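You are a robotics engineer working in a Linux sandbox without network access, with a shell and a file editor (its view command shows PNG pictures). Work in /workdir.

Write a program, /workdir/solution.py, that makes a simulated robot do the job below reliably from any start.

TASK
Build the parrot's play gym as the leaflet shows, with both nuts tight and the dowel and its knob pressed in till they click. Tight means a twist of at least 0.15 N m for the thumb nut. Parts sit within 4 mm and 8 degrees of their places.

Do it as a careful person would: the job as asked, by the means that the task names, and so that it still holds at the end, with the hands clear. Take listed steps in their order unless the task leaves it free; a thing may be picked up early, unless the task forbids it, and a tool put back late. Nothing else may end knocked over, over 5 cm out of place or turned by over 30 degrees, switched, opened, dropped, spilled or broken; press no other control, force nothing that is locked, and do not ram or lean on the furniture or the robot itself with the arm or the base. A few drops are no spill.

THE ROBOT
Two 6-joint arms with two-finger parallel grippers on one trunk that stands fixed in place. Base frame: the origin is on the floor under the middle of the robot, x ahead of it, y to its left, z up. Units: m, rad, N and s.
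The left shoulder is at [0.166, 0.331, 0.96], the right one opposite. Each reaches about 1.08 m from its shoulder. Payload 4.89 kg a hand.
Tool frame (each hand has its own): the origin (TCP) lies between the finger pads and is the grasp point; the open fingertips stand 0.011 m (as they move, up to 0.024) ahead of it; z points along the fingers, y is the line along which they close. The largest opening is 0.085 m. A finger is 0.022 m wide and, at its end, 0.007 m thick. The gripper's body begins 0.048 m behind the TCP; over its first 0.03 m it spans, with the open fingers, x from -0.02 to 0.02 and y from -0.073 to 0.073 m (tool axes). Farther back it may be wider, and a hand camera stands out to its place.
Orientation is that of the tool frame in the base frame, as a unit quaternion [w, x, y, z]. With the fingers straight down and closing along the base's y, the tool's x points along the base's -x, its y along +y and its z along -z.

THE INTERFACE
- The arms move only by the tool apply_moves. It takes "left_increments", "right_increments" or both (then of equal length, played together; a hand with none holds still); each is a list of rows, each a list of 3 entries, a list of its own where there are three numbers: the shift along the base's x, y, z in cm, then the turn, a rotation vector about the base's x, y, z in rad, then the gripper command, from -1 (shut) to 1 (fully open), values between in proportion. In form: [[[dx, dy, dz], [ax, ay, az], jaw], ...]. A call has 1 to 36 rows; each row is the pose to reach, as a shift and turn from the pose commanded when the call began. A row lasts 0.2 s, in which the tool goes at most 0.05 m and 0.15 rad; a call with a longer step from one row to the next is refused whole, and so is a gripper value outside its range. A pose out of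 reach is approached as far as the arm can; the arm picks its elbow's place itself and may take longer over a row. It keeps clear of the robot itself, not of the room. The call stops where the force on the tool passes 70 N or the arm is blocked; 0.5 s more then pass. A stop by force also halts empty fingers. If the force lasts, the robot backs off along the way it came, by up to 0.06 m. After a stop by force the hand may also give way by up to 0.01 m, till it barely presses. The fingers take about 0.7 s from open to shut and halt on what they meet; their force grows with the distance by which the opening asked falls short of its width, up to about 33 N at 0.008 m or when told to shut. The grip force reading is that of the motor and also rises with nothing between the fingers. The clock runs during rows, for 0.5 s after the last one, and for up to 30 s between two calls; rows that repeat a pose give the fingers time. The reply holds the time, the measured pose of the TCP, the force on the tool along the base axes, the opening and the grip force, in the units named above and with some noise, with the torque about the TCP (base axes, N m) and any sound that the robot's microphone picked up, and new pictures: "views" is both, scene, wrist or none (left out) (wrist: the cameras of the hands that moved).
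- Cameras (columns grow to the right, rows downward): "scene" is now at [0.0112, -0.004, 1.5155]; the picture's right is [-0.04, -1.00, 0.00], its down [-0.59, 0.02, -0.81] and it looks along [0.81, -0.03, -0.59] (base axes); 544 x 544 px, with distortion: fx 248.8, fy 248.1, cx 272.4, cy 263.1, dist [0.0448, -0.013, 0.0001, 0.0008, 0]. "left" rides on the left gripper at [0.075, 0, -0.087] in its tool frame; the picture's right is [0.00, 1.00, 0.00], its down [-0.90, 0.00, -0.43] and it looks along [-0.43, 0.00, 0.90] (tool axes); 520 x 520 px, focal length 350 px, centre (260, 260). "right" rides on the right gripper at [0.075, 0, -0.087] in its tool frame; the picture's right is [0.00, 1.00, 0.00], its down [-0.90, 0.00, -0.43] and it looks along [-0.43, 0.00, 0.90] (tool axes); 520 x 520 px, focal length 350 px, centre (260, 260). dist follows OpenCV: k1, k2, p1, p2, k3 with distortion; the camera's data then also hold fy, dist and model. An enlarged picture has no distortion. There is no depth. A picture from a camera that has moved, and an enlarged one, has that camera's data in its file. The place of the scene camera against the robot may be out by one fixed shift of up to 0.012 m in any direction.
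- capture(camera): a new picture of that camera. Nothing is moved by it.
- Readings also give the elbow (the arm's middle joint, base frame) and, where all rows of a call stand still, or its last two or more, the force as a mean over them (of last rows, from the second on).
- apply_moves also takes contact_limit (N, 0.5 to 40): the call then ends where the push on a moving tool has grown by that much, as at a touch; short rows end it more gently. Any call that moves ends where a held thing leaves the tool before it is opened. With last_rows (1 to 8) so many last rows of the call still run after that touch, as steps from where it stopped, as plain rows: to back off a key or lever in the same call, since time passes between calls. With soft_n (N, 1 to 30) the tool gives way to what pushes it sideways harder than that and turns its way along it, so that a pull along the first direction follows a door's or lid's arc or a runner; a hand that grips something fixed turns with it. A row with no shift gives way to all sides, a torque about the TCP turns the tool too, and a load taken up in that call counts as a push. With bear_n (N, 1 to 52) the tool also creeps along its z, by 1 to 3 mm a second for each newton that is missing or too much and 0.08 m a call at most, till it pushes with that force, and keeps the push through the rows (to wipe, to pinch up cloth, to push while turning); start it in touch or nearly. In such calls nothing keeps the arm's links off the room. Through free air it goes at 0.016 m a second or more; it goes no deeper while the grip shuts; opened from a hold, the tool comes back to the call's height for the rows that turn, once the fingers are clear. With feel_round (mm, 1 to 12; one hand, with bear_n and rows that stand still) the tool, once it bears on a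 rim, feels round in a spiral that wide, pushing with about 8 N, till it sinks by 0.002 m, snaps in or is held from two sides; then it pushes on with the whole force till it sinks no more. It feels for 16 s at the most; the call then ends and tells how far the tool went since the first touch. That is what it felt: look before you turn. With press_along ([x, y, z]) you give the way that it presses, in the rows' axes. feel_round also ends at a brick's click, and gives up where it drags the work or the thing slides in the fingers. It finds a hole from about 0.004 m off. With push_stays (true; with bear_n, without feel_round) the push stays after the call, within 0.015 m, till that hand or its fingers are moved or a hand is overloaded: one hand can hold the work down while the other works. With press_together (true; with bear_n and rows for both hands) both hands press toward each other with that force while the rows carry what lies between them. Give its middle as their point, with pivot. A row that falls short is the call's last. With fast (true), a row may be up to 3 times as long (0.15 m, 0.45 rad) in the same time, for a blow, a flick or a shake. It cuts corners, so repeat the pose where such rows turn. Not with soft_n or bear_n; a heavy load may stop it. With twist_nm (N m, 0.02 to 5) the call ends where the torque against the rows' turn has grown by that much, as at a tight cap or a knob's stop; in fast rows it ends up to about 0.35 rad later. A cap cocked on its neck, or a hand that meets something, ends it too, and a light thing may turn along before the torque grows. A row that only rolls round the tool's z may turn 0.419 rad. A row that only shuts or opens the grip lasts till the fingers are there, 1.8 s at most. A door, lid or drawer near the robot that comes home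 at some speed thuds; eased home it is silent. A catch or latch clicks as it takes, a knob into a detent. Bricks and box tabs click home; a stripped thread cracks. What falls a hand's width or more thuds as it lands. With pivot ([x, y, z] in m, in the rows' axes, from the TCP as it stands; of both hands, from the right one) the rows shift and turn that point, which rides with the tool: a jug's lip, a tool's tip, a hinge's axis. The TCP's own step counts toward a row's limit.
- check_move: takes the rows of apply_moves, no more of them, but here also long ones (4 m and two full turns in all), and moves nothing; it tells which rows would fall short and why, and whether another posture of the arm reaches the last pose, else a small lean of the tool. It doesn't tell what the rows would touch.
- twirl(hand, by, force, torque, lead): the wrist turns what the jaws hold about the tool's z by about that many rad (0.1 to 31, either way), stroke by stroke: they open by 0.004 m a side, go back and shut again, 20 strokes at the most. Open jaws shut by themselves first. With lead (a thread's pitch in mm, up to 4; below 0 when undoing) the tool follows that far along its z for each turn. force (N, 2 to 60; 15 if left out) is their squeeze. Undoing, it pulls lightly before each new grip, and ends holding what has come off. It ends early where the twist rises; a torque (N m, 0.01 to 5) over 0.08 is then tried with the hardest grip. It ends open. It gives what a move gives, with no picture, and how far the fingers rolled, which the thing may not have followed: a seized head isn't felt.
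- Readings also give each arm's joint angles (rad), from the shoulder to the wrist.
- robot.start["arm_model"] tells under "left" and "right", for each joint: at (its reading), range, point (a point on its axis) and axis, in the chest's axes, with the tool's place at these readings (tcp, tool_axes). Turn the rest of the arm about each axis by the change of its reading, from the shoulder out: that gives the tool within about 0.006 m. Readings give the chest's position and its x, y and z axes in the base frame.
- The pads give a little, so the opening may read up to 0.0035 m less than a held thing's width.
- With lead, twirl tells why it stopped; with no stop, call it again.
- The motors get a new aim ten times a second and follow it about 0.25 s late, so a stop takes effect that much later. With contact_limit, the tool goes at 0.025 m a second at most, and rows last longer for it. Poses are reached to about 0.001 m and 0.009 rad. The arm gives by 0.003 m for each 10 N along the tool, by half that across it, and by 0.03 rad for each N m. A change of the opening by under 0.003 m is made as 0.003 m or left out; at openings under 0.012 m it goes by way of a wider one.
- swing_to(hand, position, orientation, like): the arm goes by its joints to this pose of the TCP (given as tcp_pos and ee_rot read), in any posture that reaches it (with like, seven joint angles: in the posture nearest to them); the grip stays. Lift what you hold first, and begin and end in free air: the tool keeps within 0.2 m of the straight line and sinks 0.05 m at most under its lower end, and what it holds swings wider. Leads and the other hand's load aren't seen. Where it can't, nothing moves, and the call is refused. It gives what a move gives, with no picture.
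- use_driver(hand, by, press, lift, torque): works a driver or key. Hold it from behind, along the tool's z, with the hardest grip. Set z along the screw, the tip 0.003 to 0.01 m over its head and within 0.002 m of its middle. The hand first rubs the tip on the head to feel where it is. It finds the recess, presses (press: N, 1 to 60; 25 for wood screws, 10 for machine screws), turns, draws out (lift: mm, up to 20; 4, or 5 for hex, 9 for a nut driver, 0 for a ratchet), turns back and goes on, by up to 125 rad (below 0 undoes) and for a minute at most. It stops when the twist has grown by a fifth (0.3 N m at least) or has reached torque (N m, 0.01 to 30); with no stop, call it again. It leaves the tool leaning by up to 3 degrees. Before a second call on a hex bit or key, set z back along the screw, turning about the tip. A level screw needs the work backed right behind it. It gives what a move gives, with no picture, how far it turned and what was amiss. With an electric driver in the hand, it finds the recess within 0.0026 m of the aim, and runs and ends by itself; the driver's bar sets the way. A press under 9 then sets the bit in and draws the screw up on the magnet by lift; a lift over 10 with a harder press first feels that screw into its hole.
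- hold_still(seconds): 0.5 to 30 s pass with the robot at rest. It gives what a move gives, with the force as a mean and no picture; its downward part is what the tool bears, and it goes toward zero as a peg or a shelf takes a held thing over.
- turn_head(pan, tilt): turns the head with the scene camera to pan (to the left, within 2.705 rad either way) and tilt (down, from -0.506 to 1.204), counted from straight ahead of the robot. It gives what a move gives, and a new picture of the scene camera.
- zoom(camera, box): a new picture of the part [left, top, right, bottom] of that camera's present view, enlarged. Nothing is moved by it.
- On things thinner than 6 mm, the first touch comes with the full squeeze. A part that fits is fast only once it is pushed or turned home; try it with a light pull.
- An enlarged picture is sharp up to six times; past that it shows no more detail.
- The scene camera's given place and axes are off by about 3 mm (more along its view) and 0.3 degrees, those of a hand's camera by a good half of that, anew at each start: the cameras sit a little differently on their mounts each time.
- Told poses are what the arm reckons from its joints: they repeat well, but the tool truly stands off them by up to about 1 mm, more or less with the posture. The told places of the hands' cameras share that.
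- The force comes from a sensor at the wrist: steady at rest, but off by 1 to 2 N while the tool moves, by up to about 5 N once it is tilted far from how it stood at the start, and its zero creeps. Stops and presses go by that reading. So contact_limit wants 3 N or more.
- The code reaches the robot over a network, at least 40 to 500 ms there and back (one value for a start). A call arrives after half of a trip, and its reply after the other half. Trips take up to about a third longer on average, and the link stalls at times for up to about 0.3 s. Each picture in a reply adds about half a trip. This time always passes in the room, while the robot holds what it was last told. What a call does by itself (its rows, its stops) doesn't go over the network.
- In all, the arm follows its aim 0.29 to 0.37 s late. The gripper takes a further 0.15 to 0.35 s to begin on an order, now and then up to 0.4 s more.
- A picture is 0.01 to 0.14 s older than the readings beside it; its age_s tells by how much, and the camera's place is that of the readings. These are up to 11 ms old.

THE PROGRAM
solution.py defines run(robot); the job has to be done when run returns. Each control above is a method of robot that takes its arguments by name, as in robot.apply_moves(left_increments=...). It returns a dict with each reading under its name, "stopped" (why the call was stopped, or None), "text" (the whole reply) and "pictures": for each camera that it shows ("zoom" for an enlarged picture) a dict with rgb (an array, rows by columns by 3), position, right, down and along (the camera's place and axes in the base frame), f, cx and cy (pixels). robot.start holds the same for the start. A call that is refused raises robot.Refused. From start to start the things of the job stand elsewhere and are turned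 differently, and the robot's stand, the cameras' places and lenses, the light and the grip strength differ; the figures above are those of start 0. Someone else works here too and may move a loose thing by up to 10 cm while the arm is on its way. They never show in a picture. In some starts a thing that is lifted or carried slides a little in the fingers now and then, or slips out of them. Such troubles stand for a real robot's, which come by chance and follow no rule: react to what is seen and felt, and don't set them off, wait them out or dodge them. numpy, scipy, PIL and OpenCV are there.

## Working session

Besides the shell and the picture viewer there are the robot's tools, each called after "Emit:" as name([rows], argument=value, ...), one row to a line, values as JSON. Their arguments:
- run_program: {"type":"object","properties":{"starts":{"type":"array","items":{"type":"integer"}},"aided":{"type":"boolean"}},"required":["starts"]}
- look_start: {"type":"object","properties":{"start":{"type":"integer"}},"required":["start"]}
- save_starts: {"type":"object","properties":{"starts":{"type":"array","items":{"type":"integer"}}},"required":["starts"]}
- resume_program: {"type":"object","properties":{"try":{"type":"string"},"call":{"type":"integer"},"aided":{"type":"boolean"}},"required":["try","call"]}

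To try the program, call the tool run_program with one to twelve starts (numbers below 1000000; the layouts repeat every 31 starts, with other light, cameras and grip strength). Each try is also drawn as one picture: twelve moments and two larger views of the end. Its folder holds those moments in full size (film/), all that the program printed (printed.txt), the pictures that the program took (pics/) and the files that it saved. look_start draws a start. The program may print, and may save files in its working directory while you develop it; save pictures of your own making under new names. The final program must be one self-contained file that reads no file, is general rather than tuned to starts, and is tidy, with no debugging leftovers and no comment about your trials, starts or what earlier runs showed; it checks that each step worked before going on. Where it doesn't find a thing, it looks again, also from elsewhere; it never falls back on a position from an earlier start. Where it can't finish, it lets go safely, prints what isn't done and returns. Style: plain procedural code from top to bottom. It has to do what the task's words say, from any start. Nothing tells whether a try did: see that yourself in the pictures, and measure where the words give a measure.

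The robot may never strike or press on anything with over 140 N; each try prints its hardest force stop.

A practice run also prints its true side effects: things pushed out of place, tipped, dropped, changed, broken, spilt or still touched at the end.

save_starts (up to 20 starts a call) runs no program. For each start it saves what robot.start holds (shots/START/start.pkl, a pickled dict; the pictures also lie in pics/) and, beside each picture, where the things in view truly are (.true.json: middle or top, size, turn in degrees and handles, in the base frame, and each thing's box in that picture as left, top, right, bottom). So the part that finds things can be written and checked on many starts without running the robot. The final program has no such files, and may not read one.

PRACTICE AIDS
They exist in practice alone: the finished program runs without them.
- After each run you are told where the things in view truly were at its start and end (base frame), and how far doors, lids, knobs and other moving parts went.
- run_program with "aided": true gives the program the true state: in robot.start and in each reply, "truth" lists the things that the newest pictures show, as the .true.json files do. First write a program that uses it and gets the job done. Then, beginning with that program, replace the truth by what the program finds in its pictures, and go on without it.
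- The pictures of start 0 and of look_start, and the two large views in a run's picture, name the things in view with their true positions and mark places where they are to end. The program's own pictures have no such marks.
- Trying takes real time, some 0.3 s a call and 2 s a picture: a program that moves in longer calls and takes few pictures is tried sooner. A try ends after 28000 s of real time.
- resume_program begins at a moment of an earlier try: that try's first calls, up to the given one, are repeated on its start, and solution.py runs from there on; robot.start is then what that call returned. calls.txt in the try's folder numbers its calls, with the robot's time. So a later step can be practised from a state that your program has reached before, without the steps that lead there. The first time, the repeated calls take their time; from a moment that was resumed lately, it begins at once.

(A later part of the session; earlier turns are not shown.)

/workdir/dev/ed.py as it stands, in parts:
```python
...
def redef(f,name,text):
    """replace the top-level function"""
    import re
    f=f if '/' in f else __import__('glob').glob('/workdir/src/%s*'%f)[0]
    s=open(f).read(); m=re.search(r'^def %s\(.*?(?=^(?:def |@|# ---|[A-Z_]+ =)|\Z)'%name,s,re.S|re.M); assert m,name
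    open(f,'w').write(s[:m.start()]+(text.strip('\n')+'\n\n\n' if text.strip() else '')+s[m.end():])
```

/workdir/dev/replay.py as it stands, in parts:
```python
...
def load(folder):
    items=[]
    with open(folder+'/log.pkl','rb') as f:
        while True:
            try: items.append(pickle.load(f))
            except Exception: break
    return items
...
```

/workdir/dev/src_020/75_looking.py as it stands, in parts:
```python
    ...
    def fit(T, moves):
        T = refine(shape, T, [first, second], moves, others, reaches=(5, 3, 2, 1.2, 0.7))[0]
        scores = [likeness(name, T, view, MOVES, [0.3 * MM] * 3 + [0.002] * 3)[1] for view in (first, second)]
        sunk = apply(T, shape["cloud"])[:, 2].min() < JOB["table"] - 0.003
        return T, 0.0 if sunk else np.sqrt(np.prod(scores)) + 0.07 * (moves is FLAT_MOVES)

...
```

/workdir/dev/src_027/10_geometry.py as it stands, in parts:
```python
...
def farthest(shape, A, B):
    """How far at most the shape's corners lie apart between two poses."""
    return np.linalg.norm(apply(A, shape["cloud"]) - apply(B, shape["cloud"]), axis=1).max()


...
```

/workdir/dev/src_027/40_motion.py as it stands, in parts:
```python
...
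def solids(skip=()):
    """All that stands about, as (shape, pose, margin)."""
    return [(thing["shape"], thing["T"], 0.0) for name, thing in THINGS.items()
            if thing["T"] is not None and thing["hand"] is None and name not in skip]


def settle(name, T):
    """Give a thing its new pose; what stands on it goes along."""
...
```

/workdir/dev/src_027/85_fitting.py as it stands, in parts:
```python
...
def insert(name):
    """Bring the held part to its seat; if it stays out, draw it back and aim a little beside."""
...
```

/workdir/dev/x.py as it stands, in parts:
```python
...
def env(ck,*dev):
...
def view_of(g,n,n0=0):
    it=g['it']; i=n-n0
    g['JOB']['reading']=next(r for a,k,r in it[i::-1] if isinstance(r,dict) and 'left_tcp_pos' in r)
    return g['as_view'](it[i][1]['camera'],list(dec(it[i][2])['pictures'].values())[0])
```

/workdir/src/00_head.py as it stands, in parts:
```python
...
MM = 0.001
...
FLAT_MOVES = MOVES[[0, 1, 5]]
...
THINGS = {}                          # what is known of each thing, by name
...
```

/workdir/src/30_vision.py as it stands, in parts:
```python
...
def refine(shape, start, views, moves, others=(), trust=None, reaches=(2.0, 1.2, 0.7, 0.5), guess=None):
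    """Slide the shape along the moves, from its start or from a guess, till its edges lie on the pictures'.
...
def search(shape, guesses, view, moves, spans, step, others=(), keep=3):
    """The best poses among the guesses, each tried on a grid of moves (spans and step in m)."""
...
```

View /workdir/dev/a.png

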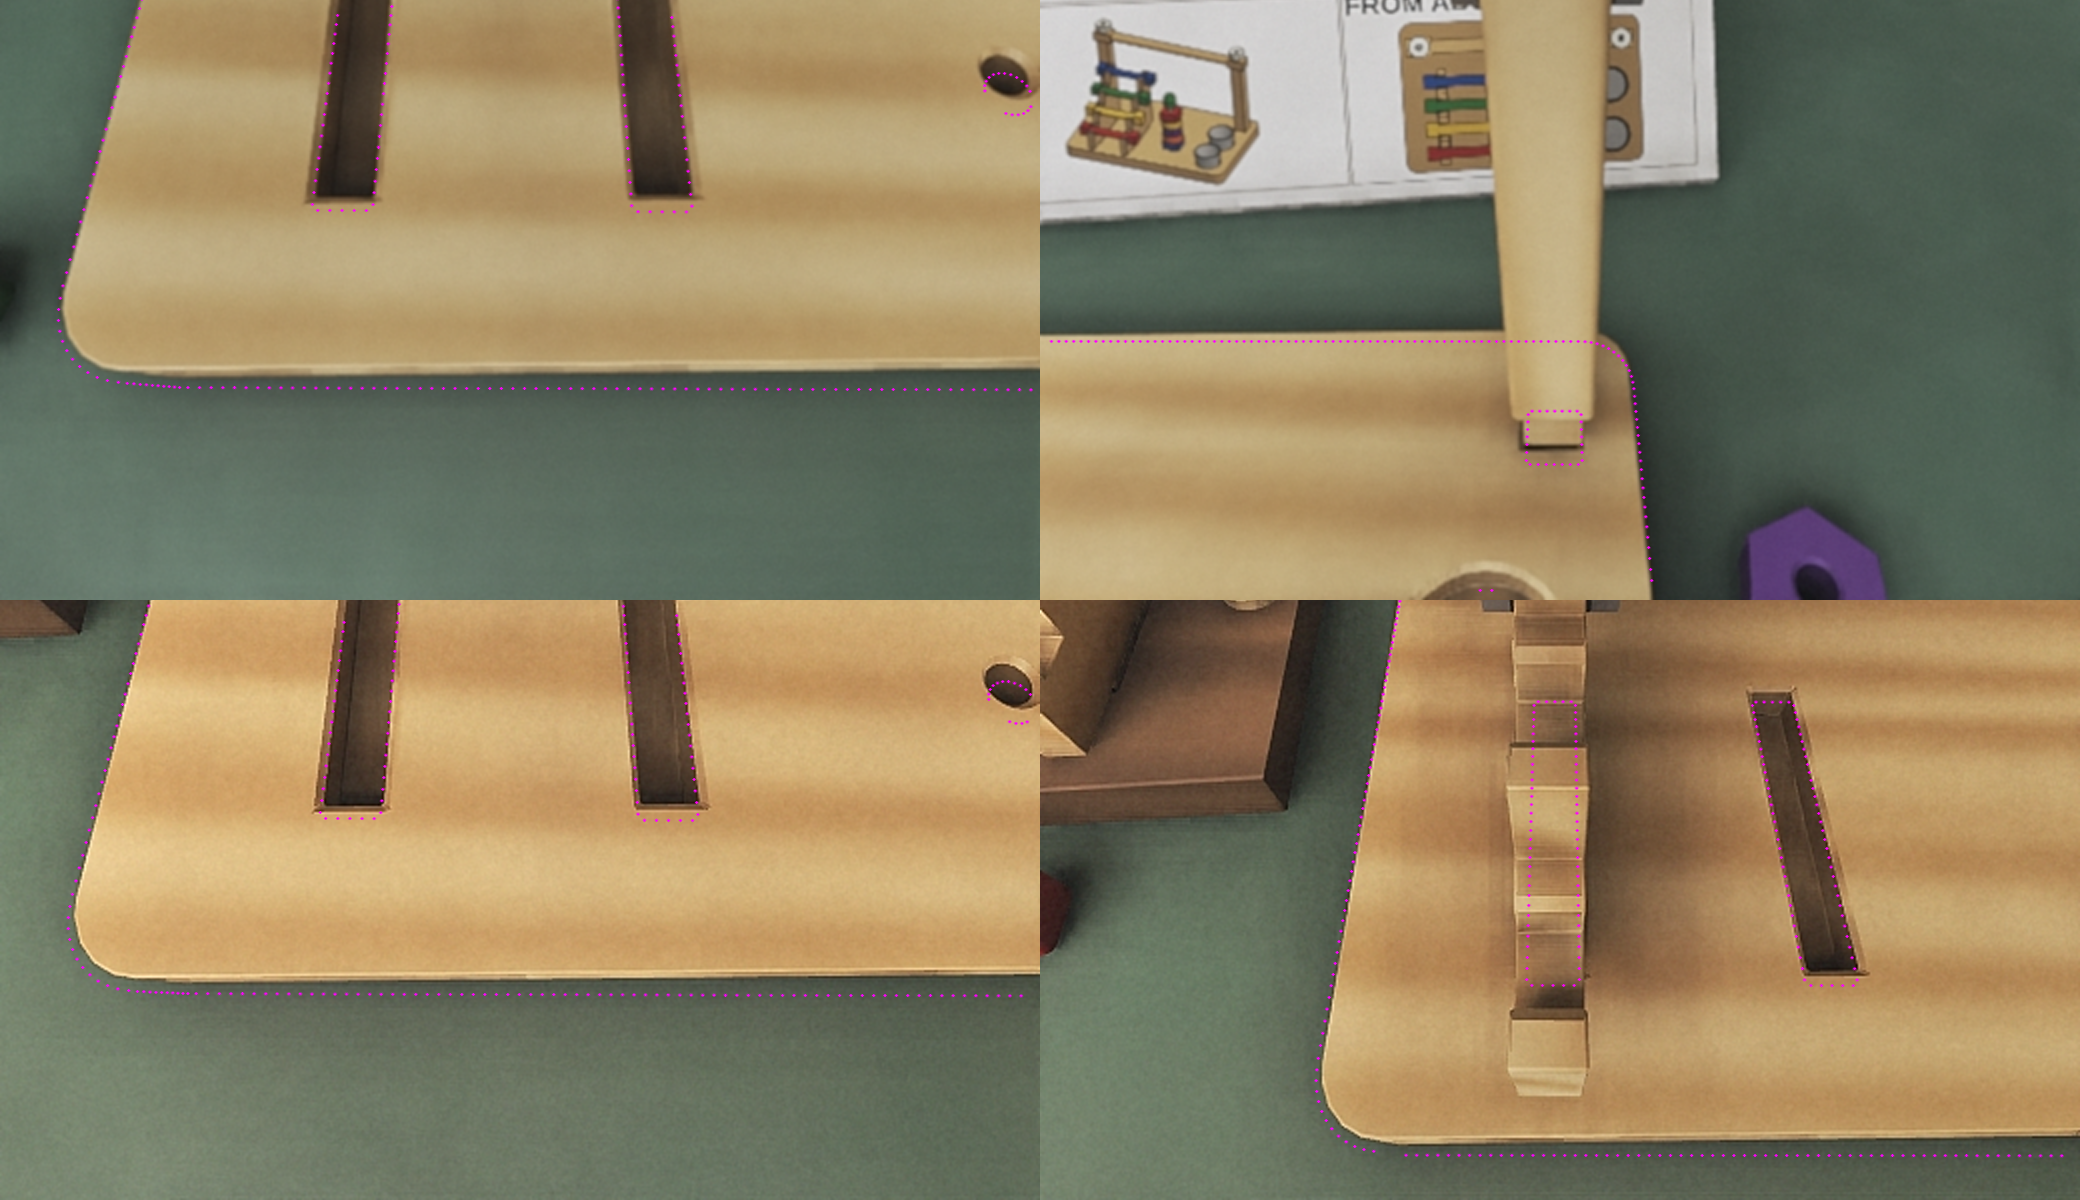

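```bash
cd /workdir && ls dev/*.py dev/*.pkl dev/*.sh | tr '\n' ' '; grep -ln inhand_all dev/*.py; cat dev/trace.py; cat dev/rec.py; cat dev/t_steps.py; cat dev/ed.py
```

```text
dev/a.py dev/build.py dev/cal1.pkl dev/calviews.py dev/col1.py dev/col2.py dev/d1.py dev/d2.py dev/drop.py dev/dry.py dev/dry2.py dev/e1.py dev/e2.py dev/e3.py dev/e4.py dev/e5.py dev/ed.py dev/ev_hand.py dev/ev_survey.py dev/fail_13_12.pkl dev/fail_13_19.pkl dev/fail_13_22.pkl dev/fail_13_24.pkl dev/fail_13_28.pkl dev/fail_13_31.pkl dev/fail_13_35.pkl dev/fail_13_38.pkl dev/fail_13_46.pkl dev/fail_13_50.pkl dev/fail_13_51.pkl dev/fail_13_52.pkl dev/fail_13_60.pkl dev/fail_13_7.pkl dev/fail_14_0.pkl dev/fail_14_28.pkl dev/fail_14_51.pkl dev/fail_14_56.pkl dev/fail_14_58.pkl dev/fail_14_63.pkl dev/fing.py dev/g.py dev/g1.py dev/g2.py dev/geofit.py dev/geofit2.py dev/grab.py dev/head.py dev/inhand_all.pkl dev/inhand_nut.pkl dev/jumps.py dev/leaf.pkl dev/lib0.py dev/m1.py dev/m2.py dev/mem.py dev/mont.py dev/n1.py dev/n2.py dev/n2b.py dev/n3.py dev/n4.py dev/n5.py dev/pic.py dev/rec.py dev/replay.py dev/s1.py dev/s2.py dev/s3.py dev/s4.py dev/s5.py dev/s6.py dev/s7.py dev/s8.py dev/seatmap.py dev/showfail.py dev/side_cases.pkl dev/stat_in.py dev/t1.py dev/t2.py dev/t_aim.py dev/t_base.py dev/t_board.py dev/t_drag.py dev/t_hand.py dev/t_lean.py dev/t_mate.py dev/t_nut.py dev/t_route.py dev/t_sight.py dev/t_steps.py dev/t_surv2.py dev/t_survey.py dev/t_x.py dev/tint.py dev/top.py dev/tr.sh dev/trace.py dev/truth.py dev/unused.py dev/wall.py dev/why.py dev/x.py dev/x26.py import json as _js
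_CFG = _js.load(open("/workdir/dev/cfg.json")) if "_CFG" not in globals() else _CFG
_LOG = None
def _say(*a):
    global _LOG
    line = "[%d %.0fs] " % (JOB["robot"].n + JOB.get("n0", 0), JOB["reading"]["time_s"]) + " ".join(str(x) for x in a)
    if type(JOB["robot"]._r).__name__ == "Replay":
        print(line); return
    if _LOG is None:
        _LOG = open("trace.txt", "w"); open("cfg_used.json", "w").write(_js.dumps(_CFG))
    _LOG.write(line + "\n"); _LOG.flush()
def _d(A, B):
    """B against A: shift mm, turn deg"""
    return "d(%.1f %.1f %.1f | %.1f %.1f %.1f)" % (*((B[:3, 3] - A[:3, 3]) * 1000), *np.degrees(turn_between(A, B)))
def _desc(hand, T):
    f = T[:3, 2]
    return "t%.0f a%.0f %s s%.3f" % (np.degrees(np.arccos(min(1, -f[2]))), np.degrees(np.arctan2(f[1], f[0])), 'over' if T[2, 0] > 0.05 else 'undr', posture(hand, T)['stretch'])
def _wrap(name, after, before=None):
    if name not in globals(): return
    f = globals()[name]
    def g(*a, **k):
        s = before(*a, **k) if before else None
        try:
            r = f(*a, **k)
        except Mishap as e:
            if not getattr(e, "told", False):
                e.told = True; _say("MISHAP in", name, e)
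            raise
        if after: after(r, s, *a, **k)
        return r
    globals()[name] = g
def _save(tag):
    if type(JOB["robot"]._r).__name__ == "Replay": return
    _os.makedirs("ck", exist_ok=True)
    _pk.dump((THINGS, {k: v for k, v in JOB.items() if k not in ("robot", "reading")}, JOB["robot"].n), open("ck/%d.pkl" % (JOB["robot"].n + JOB.get("n0", 0)), "wb"))
    _say("== checkpoint", tag)
def _plan(p, s, name, *a, **k):
    _say("plan", name, None if p is None else "%s c%.1f %s -> %s %s grip %s (%.0fs)" % (p["hand"], p["cost"], _desc(p["hand"], p["take"]), _desc(p["hand"], p["leave"]), "" if p["final"] else "STAGE" + _p(p["target"]["T"]), ((inverse(p["target"]["T"]) @ p["leave"])[:3, 3] * 1000).round(), _tm.process_time() - s))
_wrap("plan_move", lambda p, s, *a, **k: JOB.get("quiet") or _plan(p, s, *a, **k), lambda *a, **k: _tm.process_time())
_wrap("fetch_early", lambda p, s, name: JOB.pop("quiet"), lambda name: JOB.update(quiet=True))
_wrap("take", None, lambda name, plan: JOB.get("quiet") and _plan(plan, _tm.process_time(), "EARLY " + name))
_wrap("plan_askew", lambda p, s, name: _say("plan ASKEW", name, p and p["source"]["gap"]))
_wrap("see_top", lambda r, s, name: _say(" top off", name, (1000 * r).round(1)))
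_wrap("has_moved", lambda r, s, name, tiles: r and _say(" has moved", name, _true(name)))
_wrap("thread_on", lambda r, s, hand, name: _say(" threaded", r, "calls", JOB["robot"].n - s, _force(hand), "short %.1f of %.1f" % (1000 * short_of_seat(name), 1000 * THINGS[name]["entry"])), lambda *a: JOB["robot"].n)
_wrap("sight", lambda r, s, view, name: _say(" sight", name, r, _d(s, THINGS[name]["T"]), _true(name)), lambda view, name: THINGS[name]["T"])
_NM = {'base': 'play gym base', 'post': 'perch post', 'perch': 'long perch', 'side': 'ladder side', 'cup': 'feed cup', 'nut': 'thumb nut'}
def _true(name):
    """believed less true (aided tries)"""
    t = THINGS[name]
    if not JOB.get("truth") or t["T"] is None: return ""
    c = [u for u in JOB["truth"] if u["name"] == _NM.get(t["kind"]) or (t["kind"] not in _NM and (t["colour"] in u["name"] or t["kind"] in ("dowel", "knob")) and (t["kind"] in u["name"] or t["kind"] == "hexagon"))]
    if not c: return "true?"
    m = apply(t["T"], t["shape"]["middle"])
    u = min(c, key=lambda u: np.linalg.norm(m - u["centre"]))
    return "ERR(%.1f %.1f %.1f t%s)" % (*((m - u["centre"]) * 1000), u["tilt"])
_LAST = {}
_wrap("likeliest", lambda r, s, fits: _LAST.update(fits=fits))
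_wrap("likeness", lambda r, s, name, *a, **k: _LAST.setdefault("like", []).append((name, *r)))
_wrap("fit_in_hand", lambda r, s, view, name: _say(" in hand", " ".join("%.2f" % f[1] for f in _LAST["fits"]), _d(s, THINGS[name]["T"]), _true(name)), lambda view, name: view["tool"] @ THINGS[name]["in_hand"])
_wrap("fit_base", lambda r, s, *a: (not r or gap_between(s, THINGS["base"]["T"]) > 0.02) and _say(" base", r, _d(s, THINGS["base"]["T"]), _true("base")), lambda *a: THINGS["base"]["T"])
_wrap("fit_mate", lambda r, s, view, name, *a, **k: (gap_between(s, THINGS[name]["T"]) > 0.07 or name == 'dowel' and s is not THINGS[name]['T']) and _say(" mate", name, _d(s, THINGS[name]["T"]), "lean %.2f" % lean(THINGS[name]["T"])), lambda view, name, *a, **k: THINGS[name]["T"])
def _force(hand): return "F%s T%s o%.1f" % (reading(hand, "wrist_force").round(1), reading(hand, "wrist_torque").round(2), reading(hand, "opening") * 1000)
_wrap("lower", lambda r, s, hand, name, *a: _say(" lower short %.1f" % (r * 1000), "dF", (reading(hand, "wrist_force") - s).round(1), "stopped" if JOB["reading"]["stopped"] else "-"), lambda hand, *a: reading(hand, "wrist_force"))
_wrap("take", lambda r, s, name, plan: _say(" take", r, _force(plan["hand"])))
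def _insp(r, s, view, name):
    fits = [f[1:] for f in _LAST["like"]]
    T, sc = max(fits, key=lambda f: f[1] + 0.05 * (f is fits[0]))
    _say(" inspect", name, r, "%.2f (rival %.2f)" % (sc, max([0] + [f[1] for f in fits if abs(f[0][2, 3] - T[2, 3]) > 0.002])), _d(seat_pose(name), T), _true(name))
_wrap("inspect", _insp, lambda *a: _LAST.update(like=[]))
def _m(name, T): return "None" if T is None else "(%.0f %.0f %.0f y%.0f l%.0f)" % (*(apply(T, THINGS[name]["shape"]["middle"]) * 1000), heading(T), lean(T))
_wrap("confirm", lambda r, s, name, guesses, first: _say(" confirm", first["camera"], [_m(name, T) for T in guesses], "->", _m(name, r[0]), "%.2f" % r[1], "all", ["%.2f" % f[1] for f in _LAST["fits"]][:6], "own", _LAST.get("own")))
_wrap("own_outline", lambda r, s, *a: _LAST.update(own=int(max(r, -1) * 1000)))
_wrap("take_stock", lambda r, s, *a: _say(" stock"), lambda *a: _LAST.update(like=[]))
_wrap("plan_drag", lambda p, s, name: _say("plan DRAG", name, _m(name, THINGS[name]["T"]), p and (p[0], _desc(p[0], p[1]), _p(p[1]), (1000 * p[2]).round()), "%.0fs" % (_tm.process_time() - s)), lambda *a: _tm.process_time())
_wrap("plan_shift", lambda p, s, name, *a: _plan(p, s, "SHIFT " + name), lambda *a: _tm.process_time())
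_wrap("learn_cameras", lambda r, s, *a: _say("cameras", r, _true("base")))
_wrap("bear_down", lambda r, s, hand, force, *a, **k: _say(" bear", force, k, _d(s, tool(hand)), _force(hand), "short %.1f" % (1000 * short_of_seat(held_by(hand))) if held_by(hand) else ""), lambda hand, *a, **k: tool(hand))
_wrap("tighten", lambda r, s, hand, name: _say(" tight", r, "after %d calls" % (JOB["robot"].n - s), _force(hand), "short %.1f" % (1000 * short_of_seat(name))), lambda *a: JOB["robot"].n)
_wrap("locate", lambda r, s, name, *a: _say(" locate", name, r, _m(name, THINGS[name]["T"]), THINGS[name]["on"], _true(name)))
_wrap("locate_board", lambda r, s, name: _say(" locate board", name, _p(THINGS[name]["T"]), _true(name)))
_wrap("slide_base", lambda r, s, c: s is not THINGS["base"]["T"] and _say(" drawn near", _d(s, THINGS["base"]["T"]), _true("base"), "%.3f" % remoteness(THINGS["base"]["T"])), lambda c: THINGS["base"]["T"])
_wrap("feel_along", lambda r, s, hand, poses, limit: limit == 25 and _say(" drag", r, _force(hand)))
_wrap("build_in", None, lambda name: _save(name))
_wrap("take_stock", None, lambda *a: any(t["T"] is None or t["doubt"] for t in THINGS.values()) and _save("stock"))
for _n in ("advance", "travel", "glide", "play", "insert", "lay_down", "line_up", "make_fast", "fetch", "put_aside"): _wrap(_n, None)
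_call0 = call
def call(action, **k):
    r = _call0(action, **k)
    if r.get("truth"): JOB["truth"] = r["truth"]["things"] if isinstance(r["truth"], dict) else r["truth"]
    extra = [l for l in r.get("text", "").split("\n") if not l.startswith(("left_", "right_", "time_s", "chest", "head pan", "taken", "left joints", "right joints", "truth")) and "as much as was asked" not in l and l != r.get("stopped")]
    if extra and action not in ("capture", "zoom", "turn_head"): _say("  text:", " / ".join(extra)[:300])
    if r.get("stopped") and "asked" not in r["stopped"]: _say("  STOP", r["stopped"])
    return r
def _begin(robot):
    """Set up, from a checkpoint if the config names one; True if resumed."""
    robot = _Rec(robot)
    if not _CFG.get("load"):
        _set_up0(robot); return False
    things, job, n = _pk.load(open(_CFG["load"], "rb"))
    THINGS.clear(); THINGS.update(things); JOB.clear(); JOB.update(job)
    for t in THINGS.values():
        if t["kind"] in shapes(): t["shape"] = shapes()[t["kind"]]
    JOB.setdefault("clicked", False); JOB.setdefault("free force", {})
    for name, kind_name, colour, seat, mates, entry in leaflet_steps():
        THINGS[name].update(seat=pose((seat + BASE_TOP * Z) * MM), mates=mates, entry=entry * MM, stop=STOPS.get(kind_name, 0) * MM)
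    JOB.update(robot=robot, n0=n + job.get("n0", 0), reading=robot.start)
    if "left_tcp_pos" not in robot.start: call("hold_still", seconds=0.5)
    return True
_set_up0 = set_up

def _sj(r, s, hand, opening):
    if s is not None: _say("  twist drop %.2f" % (s - reading(hand, "wrist_torque")[2]))
_wrap("set_jaw", _sj, lambda hand, opening: reading(hand, "wrist_torque")[2] if JOB.pop("twisted", None) and opening > 0 else None)
_play0 = play
def play(hand, poses, **k):
    r = _play0(hand, poses, **k)
    if r and "twist_nm" in k: JOB["twisted"] = True
    return r

# ---- faults on purpose, to practise the recovery
_travel0 = travel
def travel(hand, goal):
    name = held_by(hand)
    if name is None or not _CFG.get("drop") or goal is PARKED[hand] or THINGS[name].get("dropped"): return _travel0(hand, goal)
    rng = JOB.setdefault("rng", np.random.default_rng([_CFG.get("seed", 0), int(abs(JOB["robot"].start["left_tcp_pos"][0]) * 1e4)]))
    THINGS[name]["dropped"] = True
    if rng.random() > _CFG["drop"].get(THINGS[name]["kind"], _CFG["drop"].get("*", 0)): return _travel0(hand, goal)
    park(other(hand))
    poses = route(hand, goal)
    if poses is None: return _travel0(hand, goal)
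    k = int(rng.integers(0, max(1, min(len(poses), 33) - 2)))
    aim = tool(hand); wide = float(np.clip(2 * (THINGS[name]["width"] + 0.012) / FULL_OPENING - 1, -1, 1))
    part = (poses + poses[-1:] * 4)[:k + 4]
    rows = [[(100 * (T[:3, 3] - aim[:3, 3])).tolist(), turn_between(aim, T).tolist(), -1.0 if i < k else wide] for i, T in enumerate(part)]
    call("apply_moves", **{hand + "_increments": rows[:36]})
    JOB["aim"][hand] = tool(hand)
    _say("DROP", name, "row %d of %d" % (k, len(poses)), _m(name, tool(hand) @ THINGS[name]["in_hand"]))
    set_jaw(hand, 0.0)
    return _travel0(hand, goal)
import pickle as _pk, time as _tm, traceback as _tb, os as _os
np.set_printoptions(precision=4, suppress=True, linewidth=170)
class _Rec:
    """Records every call so that a try can be replayed offline."""
    def __init__(self, robot):
        self._r = robot; self.start = robot.start; self.Refused = robot.Refused; self.n = 0
        self._f = None if type(robot).__name__ == "Replay" else open("log.pkl", "wb")
        self._put(("start", {}, robot.start))
    def _put(self, item):
        if self._f:
            a, k, r = item
            if isinstance(r, dict) and r.get("pictures"):
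                r = dict(r, pictures={c: dict(p, rgb=cv2.imencode(".png", p["rgb"])[1].tobytes()) for c, p in r["pictures"].items()})
            _pk.dump((a, k, r), self._f); self._f.flush()
    def __getattr__(self, action):
        def f(**k):
            try:
                r = getattr(self._r, action)(**k)
            except self.Refused as e:
                self._put((action, k, "REFUSED " + str(e))); raise
            self.n += 1
            self._put((action, k, r)); return r
        return f
def _p(T):
    return "None" if T is None else "(%.1f %.1f %.1f y%.1f l%.1f)" % (*(T[:3, 3] * 1000), heading(T), lean(T))
_run0, _build_in0 = run, build_in
def set_up(robot): _set_up0(robot)
_GROUPS = [ORDER[:5], ORDER[5:11], ORDER[11:18], ORDER[18:19], ORDER[19:]]
def build_in(name):
    if name == _CFG.get("until"): return False
    if name in _CFG.get("skip", []):
        ORDER.remove(name); return True
    if _build_in0(name): return True
    _say("GAVE UP", name); _save(name); print("gave up", name)
    if not _CFG.get("drop"): return False
    if THINGS[name]["hand"]: put_aside(name)
    group = next(g for g in _GROUPS if name in g)
    for n in group[group.index(name):]:
        if n in ORDER: ORDER.remove(n)
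    return True
def run(robot):
    try:
        _run0(_Rec(robot))
    except Exception:
        print(_tb.format_exc()[-600:])
globals().update(_CFG.get("set", {}))

_fetch0 = fetch
def fetch(name):
    th = THINGS[name]
    if _CFG.get("forcedrag") and th.get("dropped") and th["T"] is not None and not th["on"] and not th.get("dragged"):
        th["dragged"] = True
        JOB["anyway"] = True
        try: done = drag(name)
        finally: JOB["anyway"] = False
        if done:
            take_stock(); return False
    return _fetch0(name)
_elbow0 = elbow_room
def elbow_room(points, others):
    if JOB.get("anyway") and not JOB.get("anyway2"):
        JOB["anyway2"] = True; return _elbow0(points, others) - 0.012
    return _elbow0(points, others)
_wrap("plan_drag", lambda *a: JOB.update(anyway2=False))
_wrap("play", lambda r, s, hand, poses, **k: k.get("bear_n") == 7 and _say(" dragged", _d(s, tool(hand)), _force(hand)), lambda hand, *a, **k: tool(hand))
def sub(f,a,b):
    f=f if '/' in f else __import__('glob').glob('/workdir/src/%s*'%f)[0]
    s=open(f).read(); assert s.count(a)==1,(f,s.count(a),a); open(f,'w').write(s.replace(a,b))
def redef(f,name,text):
    """replace the top-level function"""
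    import re
    f=f if '/' in f else __import__('glob').glob('/workdir/src/%s*'%f)[0]
    s=open(f).read(); m=re.search(r'^def %s\(.*?(?=^(?:def |@|# ---|[A-Z_]+ =)|\Z)'%name,s,re.S|re.M); assert m,name
    open(f,'w').write(s[:m.start()]+(text.strip('\n')+'\n\n\n' if text.strip() else '')+s[m.end():])
```

```bash
cd /workdir && sed -n 1,150p src/50_finding.py
```

```text
# ---------------------------------------------------------------- taking pictures

TINTS = {"table": (0, 0), "wood": (0.37, -0.17), "red": (1.1, 0.07), "yellow": (0.33, -0.66), "green": (-0.3, -0.35),
         "blue": (-0.16, 0.62), "purple": (0.52, 0.68), "orange": (0.76, -0.45),
         "grey": (0.19, 0.12)}       # log(red / green) and log(blue / green), less those of the table top


def told_pose(picture):
    axes = np.c_[picture["right"], picture["down"], picture["along"]]
    return pose(picture["position"], Rotation.from_matrix(axes).as_rotvec())


def as_view(camera, picture):
    view = dict(camera=camera, rgb=picture["rgb"], f=picture["f"], told=told_pose(picture), before=[],
                centre=np.array([picture["cx"], picture["cy"]]) - 0.5)
    view["T"] = view["told"] @ JOB["correction"][camera]
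    if camera in HANDS:
        view["tool"] = view["told"] @ inverse(JOB["mount"][camera])
        pads, body = hand_shapes(in_mm(reading(camera, "opening")), False)
        view["before"] = [(pads, view["tool"], 1.2 * MM), (body, view["tool"], 1.5 * MM)]
    return view


def lens(camera, T=None):
    """The camera's whole view, without a picture; for a hand's camera, as from the tool pose T."""
    picture = JOB["lens"][camera]
    view = as_view(camera, picture)
    if camera in HANDS:
        T = tool(camera) if T is None else T
        view.update(T=T @ JOB["mount"][camera] @ JOB["correction"][camera],
                    before=[(shape, T, grow) for shape, _, grow in view["before"]])
    return view


def look(camera, points=None, margin=0.012):
    """A picture of these points, enlarged as far as they allow."""
    whole = lens(camera)
    size = whole["rgb"].shape[0]
    if points is None:
        return as_view(camera, call("capture", camera=camera)["pictures"][camera])
    pixels, depth = project(whole, points)
    pad = margin * whole["f"] / np.median(depth)
    low, high = np.clip(pixels.min(0) - pad, 0, size), np.clip(pixels.max(0) + pad, 0, size)
    width = int(np.clip((high - low).max(), size / 5.5, size - 2))
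    left, top = np.clip((low + high - width) / 2, 0, size - width).astype(int).tolist()
    return as_view(camera, call("zoom", camera=camera, box=[left, top, left + width, top + width])["pictures"]["zoom"])


def viewpoint(hand, target, distance, yaw, pitch):
    """The tool pose from which the hand's camera has the target just clear of the fingers."""
    T = pointing((0, 0, 0), yaw, pitch)
    return shifted(T, target - apply(T @ JOB["mount"][hand], distance * unit([0, -0.12, 1])))


def tints(view):
    """The index into TINTS of each pixel, and its brightness against the table's."""
    if "tints" not in view:
        logs = np.log(blurred(view, 0.7)[0] + 4)
        values = np.dstack([logs[..., 0] - logs[..., 1], logs[..., 2] - logs[..., 1], logs.max(2)])
        green = (values[..., 0] < -0.08) & (values[..., 0] > -0.4) & (values[..., 1] < 0.03) & (values[..., 1] > -0.3)
        if green.mean() > 0.12 or view["camera"] not in JOB["table tint"]:
            JOB["table tint"][view["camera"]] = np.median(values[green], 0) if green.any() else [-0.2, -0.13, 4.55]
        values -= JOB["table tint"][view["camera"]]
        apart = np.stack([np.hypot(values[..., 0] - a, values[..., 1] - b) for a, b in TINTS.values()])
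        view["tints"], view["off tint"] = (apart.argmin(0), values[..., 2]), apart.min(0)
    return view["tints"]


def painted(view, colour, within=9.0):
    """Which pixels have this colour."""
    index, light = tints(view)
    mask = index == list(TINTS).index("grey" if colour in ("white", "steel") else colour)
    mask &= view["off tint"] < within
    if colour == "white":
        return mask & (light > 0.3)
    return mask & (light > -0.75) if colour == "steel" else mask


def silhouette(view, shape, T):
    mask = np.zeros(view["rgb"].shape[:2], np.uint8)
    for corners in shape["corners"]:
        pixels, depth = project(view, apply(T, corners))
        if depth.min() > 0.02:
            cv2.fillConvexPoly(mask, cv2.convexHull(np.round(pixels).astype(np.int32)), 1)
    return mask > 0


def colour_share(view, thing, T, others):
    """How much of the thing is in sight at this pose, and how much of that has its colour."""
    points = apply(T, 0.85 * thing["shape"]["skin"] + 0.15 * thing["shape"]["cores"])
    points = points[::1 + len(points) // 300]
    seen = in_sight(view, points, others)
    if not seen.any():
        return 0.0, 0.0
    u, v = np.round(project(view, points[seen])[0]).astype(int).T
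    return seen.mean(), painted(view, thing["colour"])[v, u].mean()


# ---------------------------------------------------------------- finding things

def resting(thing, upright_only=False):
    """The ways in which the thing can lie on a level at the origin, with the turn that repeats each."""
    ways = []
    for T, period in KINDS[thing["kind"]]["rests"][:1 if upright_only else None]:
        cloud = apply(T, thing["shape"]["cloud"])
        ways.append((shifted(T, [*-(cloud.min(0) + cloud.max(0))[:2] / 2, -cloud[:, 2].min()]), period))
    return ways


def from_cup_holes(points):
    """How far these places lie from the middle of the nearer hole for a cup."""
    on_base = apply(inverse(THINGS["base"]["T"]), points)
    return np.linalg.norm(on_base[..., None, :2] - np.array(CUP_HOLES) * MM, axis=-1).min(-1)


def level_under(points, small=True):
    """The height of the table or of the board on it at these places; for a small part, also of a hole for a cup."""
    level = np.full(np.shape(points)[:-1], JOB["table"])
    for board in map(THINGS.get, BOARDS):
        if board["T"] is not None:
            high = shapes()[board["kind"]]["high"]
            over = (np.abs(apply(inverse(board["T"]), points)[..., :2]) < high[:2]).all(-1)
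            sunk = small and board["kind"] == "base" and from_cup_holes(points) < 0.015
            level = np.where(over, JOB["table"] + high[2] - sunk * CUP_DEPTH * MM, level)
    return level


def level_moves(thing, T):
    """The moves on a level that change how the thing looks."""
    return MOVES[:2] if len(KINDS[thing["kind"]]["turns"]) == ROUND and abs(T[2, 2]) > 0.996 else FLAT_MOVES


def likeness(name, T, view, moves=None, trust=None):
    """Fit the thing from this pose; returns the pose and how well the picture bears it out (0 to 1)."""
    thing, others = THINGS[name], solids([name])
    others = [solid for solid in others if solid[0]["size"] > 0.06
              or np.linalg.norm(apply(solid[1], solid[0]["middle"]) - apply(T, thing["shape"]["middle"])) > 0.012]
    T, share, count = refine(thing["shape"], T, [view], level_moves(thing, T) if moves is None else moves, others, trust)
    in_view, coloured = colour_share(view, thing, T, others)
    in_view = max(in_view, count / 400)
    if count < 15 or in_view < 0.2:
        return T, 0.0
    return T, share * min(1.0, coloured / KINDS[thing["kind"]]["tinted"]) * min(1.0, 0.6 + in_view)


def fit_near(name, T, view):
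    """The likeliest pose on the level within a few millimetres of T, the nearer the likelier, and its likeness."""
    shape, moves = THINGS[name]["shape"], level_moves(THINGS[name], T)
    starts = [T] + search(shape, [T], view, moves, (0.006, 0.006, 0.003), MM, solids([name]))
    return max((likeness(name, start, view) for start in starts), key=lambda fit: fit[1] - 12 * farthest(shape, fit[0], T))
```

```bash
cd /workdir && cat dev/t_base.py; echo ------; cat dev/t_mate.py; echo -----; cat dev/grab.py; cat dev/replay.py; python - <<'E'
import pickle
d=pickle.load(open('/workdir/dev/inhand_all.pkl','rb')); print(type(d),len(d)); x=d[0]; print(type(x), [type(y) for y in x] if not isinstance(x,dict) else x.keys())
E
```

```text
"""t_base.py run... : calibrate anew, then follow the base through all the hands' pictures of an aided run"""
import sys,copy,os; sys.path.insert(0,'dev')
from g import *
def source_dir(dd):
    g={}
    for f in sorted(glob.glob(dd+'/*.py')): exec(compile(open(f).read(),f,'exec'),g)
    return g
def load_cal(run,g):
    views,things,job,truth=pickle.load(open(f'/tmp/cal_{run}.pkl','rb'))
    g['THINGS'].clear()
    for n,t in things.items():
        t.setdefault('shape',None); t['shape']=t['shape'] or g['shapes']()[t['kind']]; g['THINGS'][n]=t
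    g['JOB'].update(job); return views,truth
for run in sys.argv[2:]:
    it=load('runs/'+run); cks=sorted(int(os.path.basename(f)[:-4]) for f in glob.glob(f'runs/{run}/ck/*.pkl'))
    tr=open(f'runs/{run}/trace.txt').read().splitlines()
    at=sorted({int(l[1:].split()[0]) for l in tr if ' in hand ' in l or ' inspect ' in l})
    for dd in sys.argv[1].split(','):
        g=source_dir(dd); views,_=load_cal(run,g); TH=g['THINGS']; g['calibrate'](views); B=TH['base']['T']
        print(run,dd,*[np.r_[T[:3,3]*1000,np.degrees(g['turn_between'](np.eye(4),T))] for c,T in g['JOB']['correction'].items() if c!='scene'],'z %.1f'%(1000*B[2,3]))
        errs=[]; tol=[]; ck=None; last=None
        for i in at:
            a,k,r=it[i]
            if a not in('capture','zoom') or k['camera']=='scene': continue
            c=max([c for c in cks if c<=i] or cks[:1])
            if c!=ck:
                ck=c; things=pickle.load(open(f'runs/{run}/ck/{c}.pkl','rb'))[0]
                for n,t in things.items():
                    if t['kind'] in g['shapes'](): t['shape']=g['shapes']()[t['kind']]
                old=things['base']['T']; TH.update(things)
                if g['farthest'](TH['base']['shape'],old,B)>0.012: B=g['pose']([*old[:2,3],B[2,3]])@g['spin'](g['Z'],g['heading'](old))
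                g['settle']('base',B)
            v=view(g,it,i); held=[(g['make_shape']([g['box']((-25,25),(-20,20),(-10,35))]),v['tool'],0.0)]
            B0=B; ok=g['fit_base'](v,held); B=TH['base']['T']
            if str(i) in os.environ.get('SHOW','').split(','):
                print(i,d(g,B0,B)); cv2.imwrite(f'/tmp/show_{run}_{i}.png',overlay(g,v,[(TH['base']['shape'],B0),(TH['base']['shape'],B)],k=2,others=g['solids'](['base'])+held))
            if os.environ.get('TOL'):
                sh=TH['base']['shape']; ot=g['solids'](['base'])+held
                def both(T):
                    gs=[T]+g['search'](sh,[T],v,g['FLAT_MOVES'],(0.009,0.009,0.004),0.0015,ot)
                    f=max([g['refine'](sh,T,[v],g['FLAT_MOVES'],ot,(4e-4,4e-4,0.002),(4,2.5,1.5,0.8,0.5),x) for x in gs],key=lambda f:f[1]-10*g['farthest'](sh,f[0],T))
                    return f[1],g['refine'](sh,f[0],[v],g['FLAT_MOVES'],ot,(4e-4,4e-4,0.002),(4,))[1],f[2]
                a=np.random.rand()*6.28; sft=np.array([np.cos(a),np.sin(a),0])*np.random.uniform(0.02,0.08)
                x=both(B); g['settle']('base',g['shifted'](B,sft)); ot=g['solids'](['base'])+held; y=both(TH['base']['T']); g['settle']('base',B)
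                tol.append([i,*x,*y])
            t=[t for t in r.get('truth',[]) if 'base' in t['name']]
            if t and not ok: print('   False at',i,((g['apply'](B,TH['base']['shape']['middle'])[:2]-t[0]['centre'][:2])*1000),end=';')
            if t and ok: errs.append([i,*(g['apply'](B,TH['base']['shape']['middle'])[:2]-t[0]['centre'][:2])*1000])
        if tol:
            t=np.array(tol); t=t[t[:,3]>=60]; print('lowest true',t[np.argsort(t[:,1])[:9],:4].tolist().__repr__().replace('0000000','')[:0],*[x.round(2) for x in t[np.argsort(t[:,1])[:9],:4]]); t=t[t[:,6]>=60]; print('moved tight',np.percentile(t[:,4],[50,75,90,100]),'wide',np.percentile(t[:,5],[50,75,90,100]))
        e=np.array(errs); n=np.hypot(e[:,1],e[:,2])
        print('   n',len(e),'mean',e[:,1:].mean(0),'std',e[:,1:].std(0),'rms %.2f'%np.sqrt((n**2).mean()),'worst',[tuple(x.round(1).tolist()) for x in e[np.argsort(-n)[:4]]],flush=True)
------
"""t_mate.py run... : the dowel's tip as seen in the pictures taken while lining up the chews"""
import sys,copy,os; sys.path.insert(0,'dev')
from g import *
exec(open('dev/t_base.py').read().split('for run in sys')[0].split('from g import *')[1])
def along_fit(g,view,name,held):
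    globals().update({k:g[k] for k in ('unit','apply','Z','MM','refine','solids','THINGS','farthest','turned')})
    thing=THINGS[name]; T0=thing['T']; shape=thing['shape']
    across = unit(np.cross(Z, T0[:3,3] - view["T"][:3, 3])); axis = np.cross(across, Z)
    rec=[]; f=g['refine']; g['refine']=lambda *a,**k: rec.append(f(*a,**k)) or rec[-1]
    g['fit_mate'](view,name,held); g['refine']=f; T=thing['T']
    top=shape['high']*Z; dd=apply(T,top)-apply(T0,top); df=T[:3,3]-T0[:3,3]
    return '%4.1f %4.1f f%4.1f s%.2f/%.2f n%d'%(dd@axis*1000,dd@across*1000,df@axis*1000,rec[0][1],max(r[1] for r in rec),rec[0][2])
for run in sys.argv[1:]:
    it=load('runs/'+run); cks=sorted(int(os.path.basename(f)[:-4]) for f in glob.glob(f'runs/{run}/ck/*.pkl'))
    tr=open(f'runs/{run}/trace.txt').read().splitlines()
    g=source(); views,_=load_cal(run,g); TH=g['THINGS']; g['calibrate'](views); z=TH['base']['T'][2,3]; print(run)
    part=None; first=False
    for l in tr:
        i=int(l[1:].split()[0])
        if ' plan ' in l: part=next((n for n in g['ORDER'] if 'plan '+n in l),None); first=True; stage='STAGE' in l or 'SHIFT' in l; hand=l.split(part)[1][:22] if part else ''
        if ' threaded' in l: print(l.split('] ')[1][15:24],end='')
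        if ' in hand ' in l and part and TH[part]['mates'] and not stage:
            if first:
                things=pickle.load(open(f'runs/{run}/ck/{max(c for c in cks if c<=i)}.pkl','rb'))[0]
                for n,t in things.items():
                    if t['kind'] in g['shapes'](): t['shape']=g['shapes']()[t['kind']]
                TH.update(things); TH[part]['T']=None; B=TH['base']['T']; g['settle']('base',g['shifted'](B,g['Z']*(z-B[2,3])))
            v=view(g,it,i); held=[(TH[part]['shape'],g['pose']([*g['seat_pose'](part)[:2,3],v['tool'][2,3]-0.03]),0.001)]
            ll=[x for x in tr if x.startswith('[%d '%i) and 'in hand' in x]
            g['fit_base'](v,held); m0=TH[TH[part]['mates'][0]]; el=np.degrees(np.arcsin(-g['unit'](g['apply'](m0['T'],m0['shape']['high']*g['Z'])-v['T'][:3,3])[2]))
            if first: print('\n',i,part[:12].ljust(12),'el %2.0f'%el,end=' ')
            print(*[along_fit(g,v,m,held) for m in TH[part]['mates']],sep=' & ',end=' | ')
            first=False
-----
"""grab.py run... : replay with the run's own program and keep the state before each measuring step"""
import sys,copy,re; sys.path.insert(0,'dev')
from replay import *
for run in sys.argv[1:]:
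    run,_,stop=run.partition(':'); stop=int(stop or 9999)
    src=open(run+'/solution.py').read().replace('_js.load(open("/workdir/dev/cfg.json"))',open(run+'/cfg_used.json').read().strip() if glob.glob(run+'/cfg_used.json') else '{}')
    g={'_CFG':{}}; exec(compile(src,'sol','exec'),g); out=[]; R=Replay(run)
    g['_say']=lambda *a: None
    def hook(fn):
        f=g[fn]
        def h(*a,**k):
            if R.i>stop: raise End('enough')
            name=next((x for x in a if isinstance(x,str) and x in g['THINGS']),None)
            rec=dict(fn=fn,name=name,n=R.i-1,things={n:{k:v for k,v in t.items() if k!='shape' or n=='leaflet'} for n,t in g['THINGS'].items()},
                     job={k:copy.deepcopy(g['JOB'].get(k)) for k in ('correction','table','table tint','table outline','right end','mount','truth')},args=[x for x in a if isinstance(x,(str,np.ndarray))])
            out.append(rec); r=f(*a,**k); rec['result']=r if isinstance(r,(bool,np.bool_)) else None
            rec['after']=name and g['THINGS'][name]['T']
            return r
        g[fn]=h
    for fn in ('sight','fit_in_hand','inspect','fit_mate','fit_base','travel'):
        if fn in g: hook(fn)
    try: g['run'](R)
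    except End as e: print(run,e)
    pickle.dump(out,open(run+'/grab.pkl','wb')); print(run,R.i,len(R.items),len(out),flush=True)
import pickle, sys, cv2, numpy as np, glob
class Refused(Exception): pass
class End(BaseException): pass
def load(folder):
    items=[]
    with open(folder+'/log.pkl','rb') as f:
        while True:
            try: items.append(pickle.load(f))
            except Exception: break
    return items
def dec(r):
    if isinstance(r,dict) and r.get('pictures'):
        r=dict(r,pictures={c:dict(p,rgb=cv2.imdecode(np.frombuffer(p['rgb'],np.uint8),1)) for c,p in r['pictures'].items()})
    return r
class Replay:
    offline=True; Refused=Refused
    def __init__(self,folder,first=1):
        self.items=load(folder); self.start=dec(self.items[0][2]); self.i=first
    def __getattr__(self,action):
        def f(**k):
            if self.i>=len(self.items): raise End('log ended')
            a,kk,r=self.items[self.i]
            if a!=action: raise End(f'diverged at {self.i}: {a} vs {action}')
            self.i+=1
            if isinstance(r,str): raise Refused(r)
            return dec(r)
        return f
def source(*dev):
    g={}
    for f in sorted(glob.glob('/workdir/src/*.py'))+list(dev):
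        exec(compile(open(f).read(),f,'exec'),g)
    return g
<class 'list'> 170
<class 'dict'> dict_keys(['run', 'n', 'name', 'view', 'in_hand', 'others', 'width', 'fit', 'opening'])
```

```bash
cd /workdir && rm -rf dev/src_028 && cp -r src dev/src_028 && python - <<'E'
import sys; sys.path.insert(0,'dev')
from ed import *
redef('75','fit_base','''
def fit_base(view, held=()):
    """Measure the base anew, as far as the view shows enough of it; False if it isn't where it was."""
    base, others = THINGS["base"], solids(["base"]) + list(held)
    shape, start, trust = base["shape"], base["T"], np.array([0.4 * MM, 0.4 * MM, 0.002])
    guesses = [start] + search(shape, [start], view, FLAT_MOVES, (0.009, 0.009, 0.004), 1.5 * MM, others)
    fits = [(*refine(shape, start, [view], FLAT_MOVES, others, wider * trust, (4, 2.5, 1.5, 0.8, 0.5), guess), doubt)
            for guess in guesses for wider, doubt in ((1, 0.0), (6, 0.1))]
    T, share, count, _ = max(fits, key=lambda fit: fit[1] - fit[3] - 10 * farthest(shape, fit[0], start))
    base["doubt"] = count >= 60 and share <= 0.5 and refine(shape, T, [view], FLAT_MOVES, others, trust, [4])[1] < 0.75
    if count >= 60 and share > 0.5:
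        settle("base", T)
    return not base["doubt"]
''')
E
cat > dev/t_base2.py <<'E'
"""t_base2.py srcA,srcB run... : fit_base from shifted starts, in the pictures taken while lining up"""
import sys,os; sys.path.insert(0,'dev')
from x import *
res={}
for run in sys.argv[2:]:
    folder='runs/'+run
    cks=sorted(int(os.path.basename(f)[:-4]) for f in glob.glob(folder+'/ck/*.pkl'))
    tr=open(folder+'/trace.txt').read().splitlines()
    at=sorted({int(l[1:].split()[0]) for l in tr if ' in hand ' in l or ' inspect ' in l})[::3]
    g=env('%s/ck/%d.pkl'%(folder,cks[0])); it=g['it']; TH=g['THINGS']; fns={}
    for dd in sys.argv[1].split(','):
        h=dict(g); exec(open(dd+'/75_looking.py').read(),h); fns[dd]=h['fit_base']
    rng=np.random.default_rng(0)
    for i in at:
        a,k,r=it[i]
        if a not in('capture','zoom') or k['camera']=='scene': continue
        c=max([c for c in cks if c<=i] or cks[:1]); things,job,n=pickle.load(open(f'{folder}/ck/{c}.pkl','rb'))
        for n,t in things.items():
            if t['kind'] in g['shapes'](): t['shape']=g['shapes']()[t['kind']]
        TH.update(things); v=view_of(g,i); B=TH['base']['T']; sh=TH['base']['shape']
        held=[(g['make_shape']([g['box']((-25,25),(-20,20),(-10,35))]),v['tool'],0.0)]
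        for _ in range(3): list(fns.values())[-1](v,held)
        R=TH['base']['T']; ed=g['outline'](sh,R,v,g['solids'](['base'])+held)
        if len(ed['points'])<60 or TH['base']['doubt']: continue
        res.setdefault('ref',[]).append(g['farthest'](sh,B,R)*1000)
        for size in (0,1.5,3,5):
            an=rng.uniform(0,6.28); S=g['shifted'](R,np.array([np.cos(an),np.sin(an),0])*size/1000)
            for dd,f in fns.items():
                g['settle']('base',S); ok=f(v,held); T=TH['base']['T']
                rates=g['edge_rates'](v,ed,g['FLAT_MOVES'],g['apply'](R,sh['middle']))
                e=np.abs(rates@np.r_[(T-R)[:2,3],g['turn_between'](R,T)[2]])
                res.setdefault((size,dd),[]).append((np.percentile(e,85)*1000,ok))
    print(run,len(res['ref']),flush=True)
print('ref moved',np.percentile(res.pop('ref'),[50,90,99,100]))
for k,v in res.items():
    v=np.array(v); print(k,'err pct',np.percentile(v[:,0],[50,75,90,97,100]).round(2),'not ok',(v[:,1]==0).sum(),'silent >1.2mm',((v[:,0]>1.2)&(v[:,1]==1)).sum(),'of',len(v))
E
ls runs | tail -22 | tr '\n' ' '; (OMP_NUM_THREADS=1 timeout 560 python dev/t_base2.py dev/src_028,src 028_start62 028_start65 028_start66 028_start68 > /tmp/o1.txt 2>&1 &  OMP_NUM_THREADS=1 timeout 560 python dev/t_base2.py dev/src_028,src 026_start41 026_start42 > /tmp/o2.txt 2>&1; wait); cat /tmp/o1.txt /tmp/o2.txt
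```

```text
026_start35 026_start40 026_start41 026_start42 026_start43 026_start45 026_start47 026_start48 026_start49 026_start50 027_start51 027_start52 027_start53 027_start54 028_start62 028_start63 028_start64 028_start65 028_start66 028_start67 028_start68 028_start69 028_start62 8
028_start65 16
028_start66 22
028_start68 30
ref moved [1.004  4.8348 5.4407 5.4726]
(0, 'dev/src_028') err pct [0.   0.02 0.03 0.1  0.22] not ok 0 silent >1.2mm 0 of 30
(0, 'src') err pct [0.   0.02 0.03 0.1  0.22] not ok 0 silent >1.2mm 0 of 30
(1.5, 'dev/src_028') err pct [0.13 0.28 1.07 1.35 1.36] not ok 0 silent >1.2mm 3 of 30
(1.5, 'src') err pct [0.09 0.18 0.35 1.36 3.46] not ok 0 silent >1.2mm 1 of 30
(3, 'dev/src_028') err pct [0.81 2.59 2.77 2.87 2.99] not ok 0 silent >1.2mm 14 of 30
(3, 'src') err pct [0.17 0.25 0.48 2.63 3.44] not ok 0 silent >1.2mm 2 of 30
(5, 'dev/src_028') err pct [4.07 4.74 5.16 6.07 6.63] not ok 10 silent >1.2mm 15 of 30
(5, 'src') err pct [0.03 0.13 0.73 1.3  3.47] not ok 0 silent >1.2mm 1 of 30
026_start41 20
026_start42 41
ref moved [0.8799 1.6265 3.4383 3.4471]
(0, 'dev/src_028') err pct [0.   0.01 0.01 0.02 0.03] not ok 0 silent >1.2mm 0 of 41
(0, 'src') err pct [0.   0.01 0.01 0.02 0.03] not ok 0 silent >1.2mm 0 of 41
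(1.5, 'dev/src_028') err pct [0.13 0.19 0.87 1.27 1.5 ] not ok 0 silent >1.2mm 2 of 41
(1.5, 'src') err pct [0.1  0.16 0.24 0.46 0.93] not ok 0 silent >1.2mm 0 of 41
(3, 'dev/src_028') err pct [0.56 2.65 2.87 2.99 3.2 ] not ok 0 silent >1.2mm 16 of 41
(3, 'src') err pct [0.13 0.22 0.36 0.56 1.04] not ok 0 silent >1.2mm 0 of 41
(5, 'dev/src_028') err pct [4.19 4.79 5.25 5.77 5.94] not ok 12 silent >1.2mm 18 of 41
(5, 'src') err pct [0.03 0.2  0.7  1.88 4.85] not ok 0 silent >1.2mm 2 of 41
```

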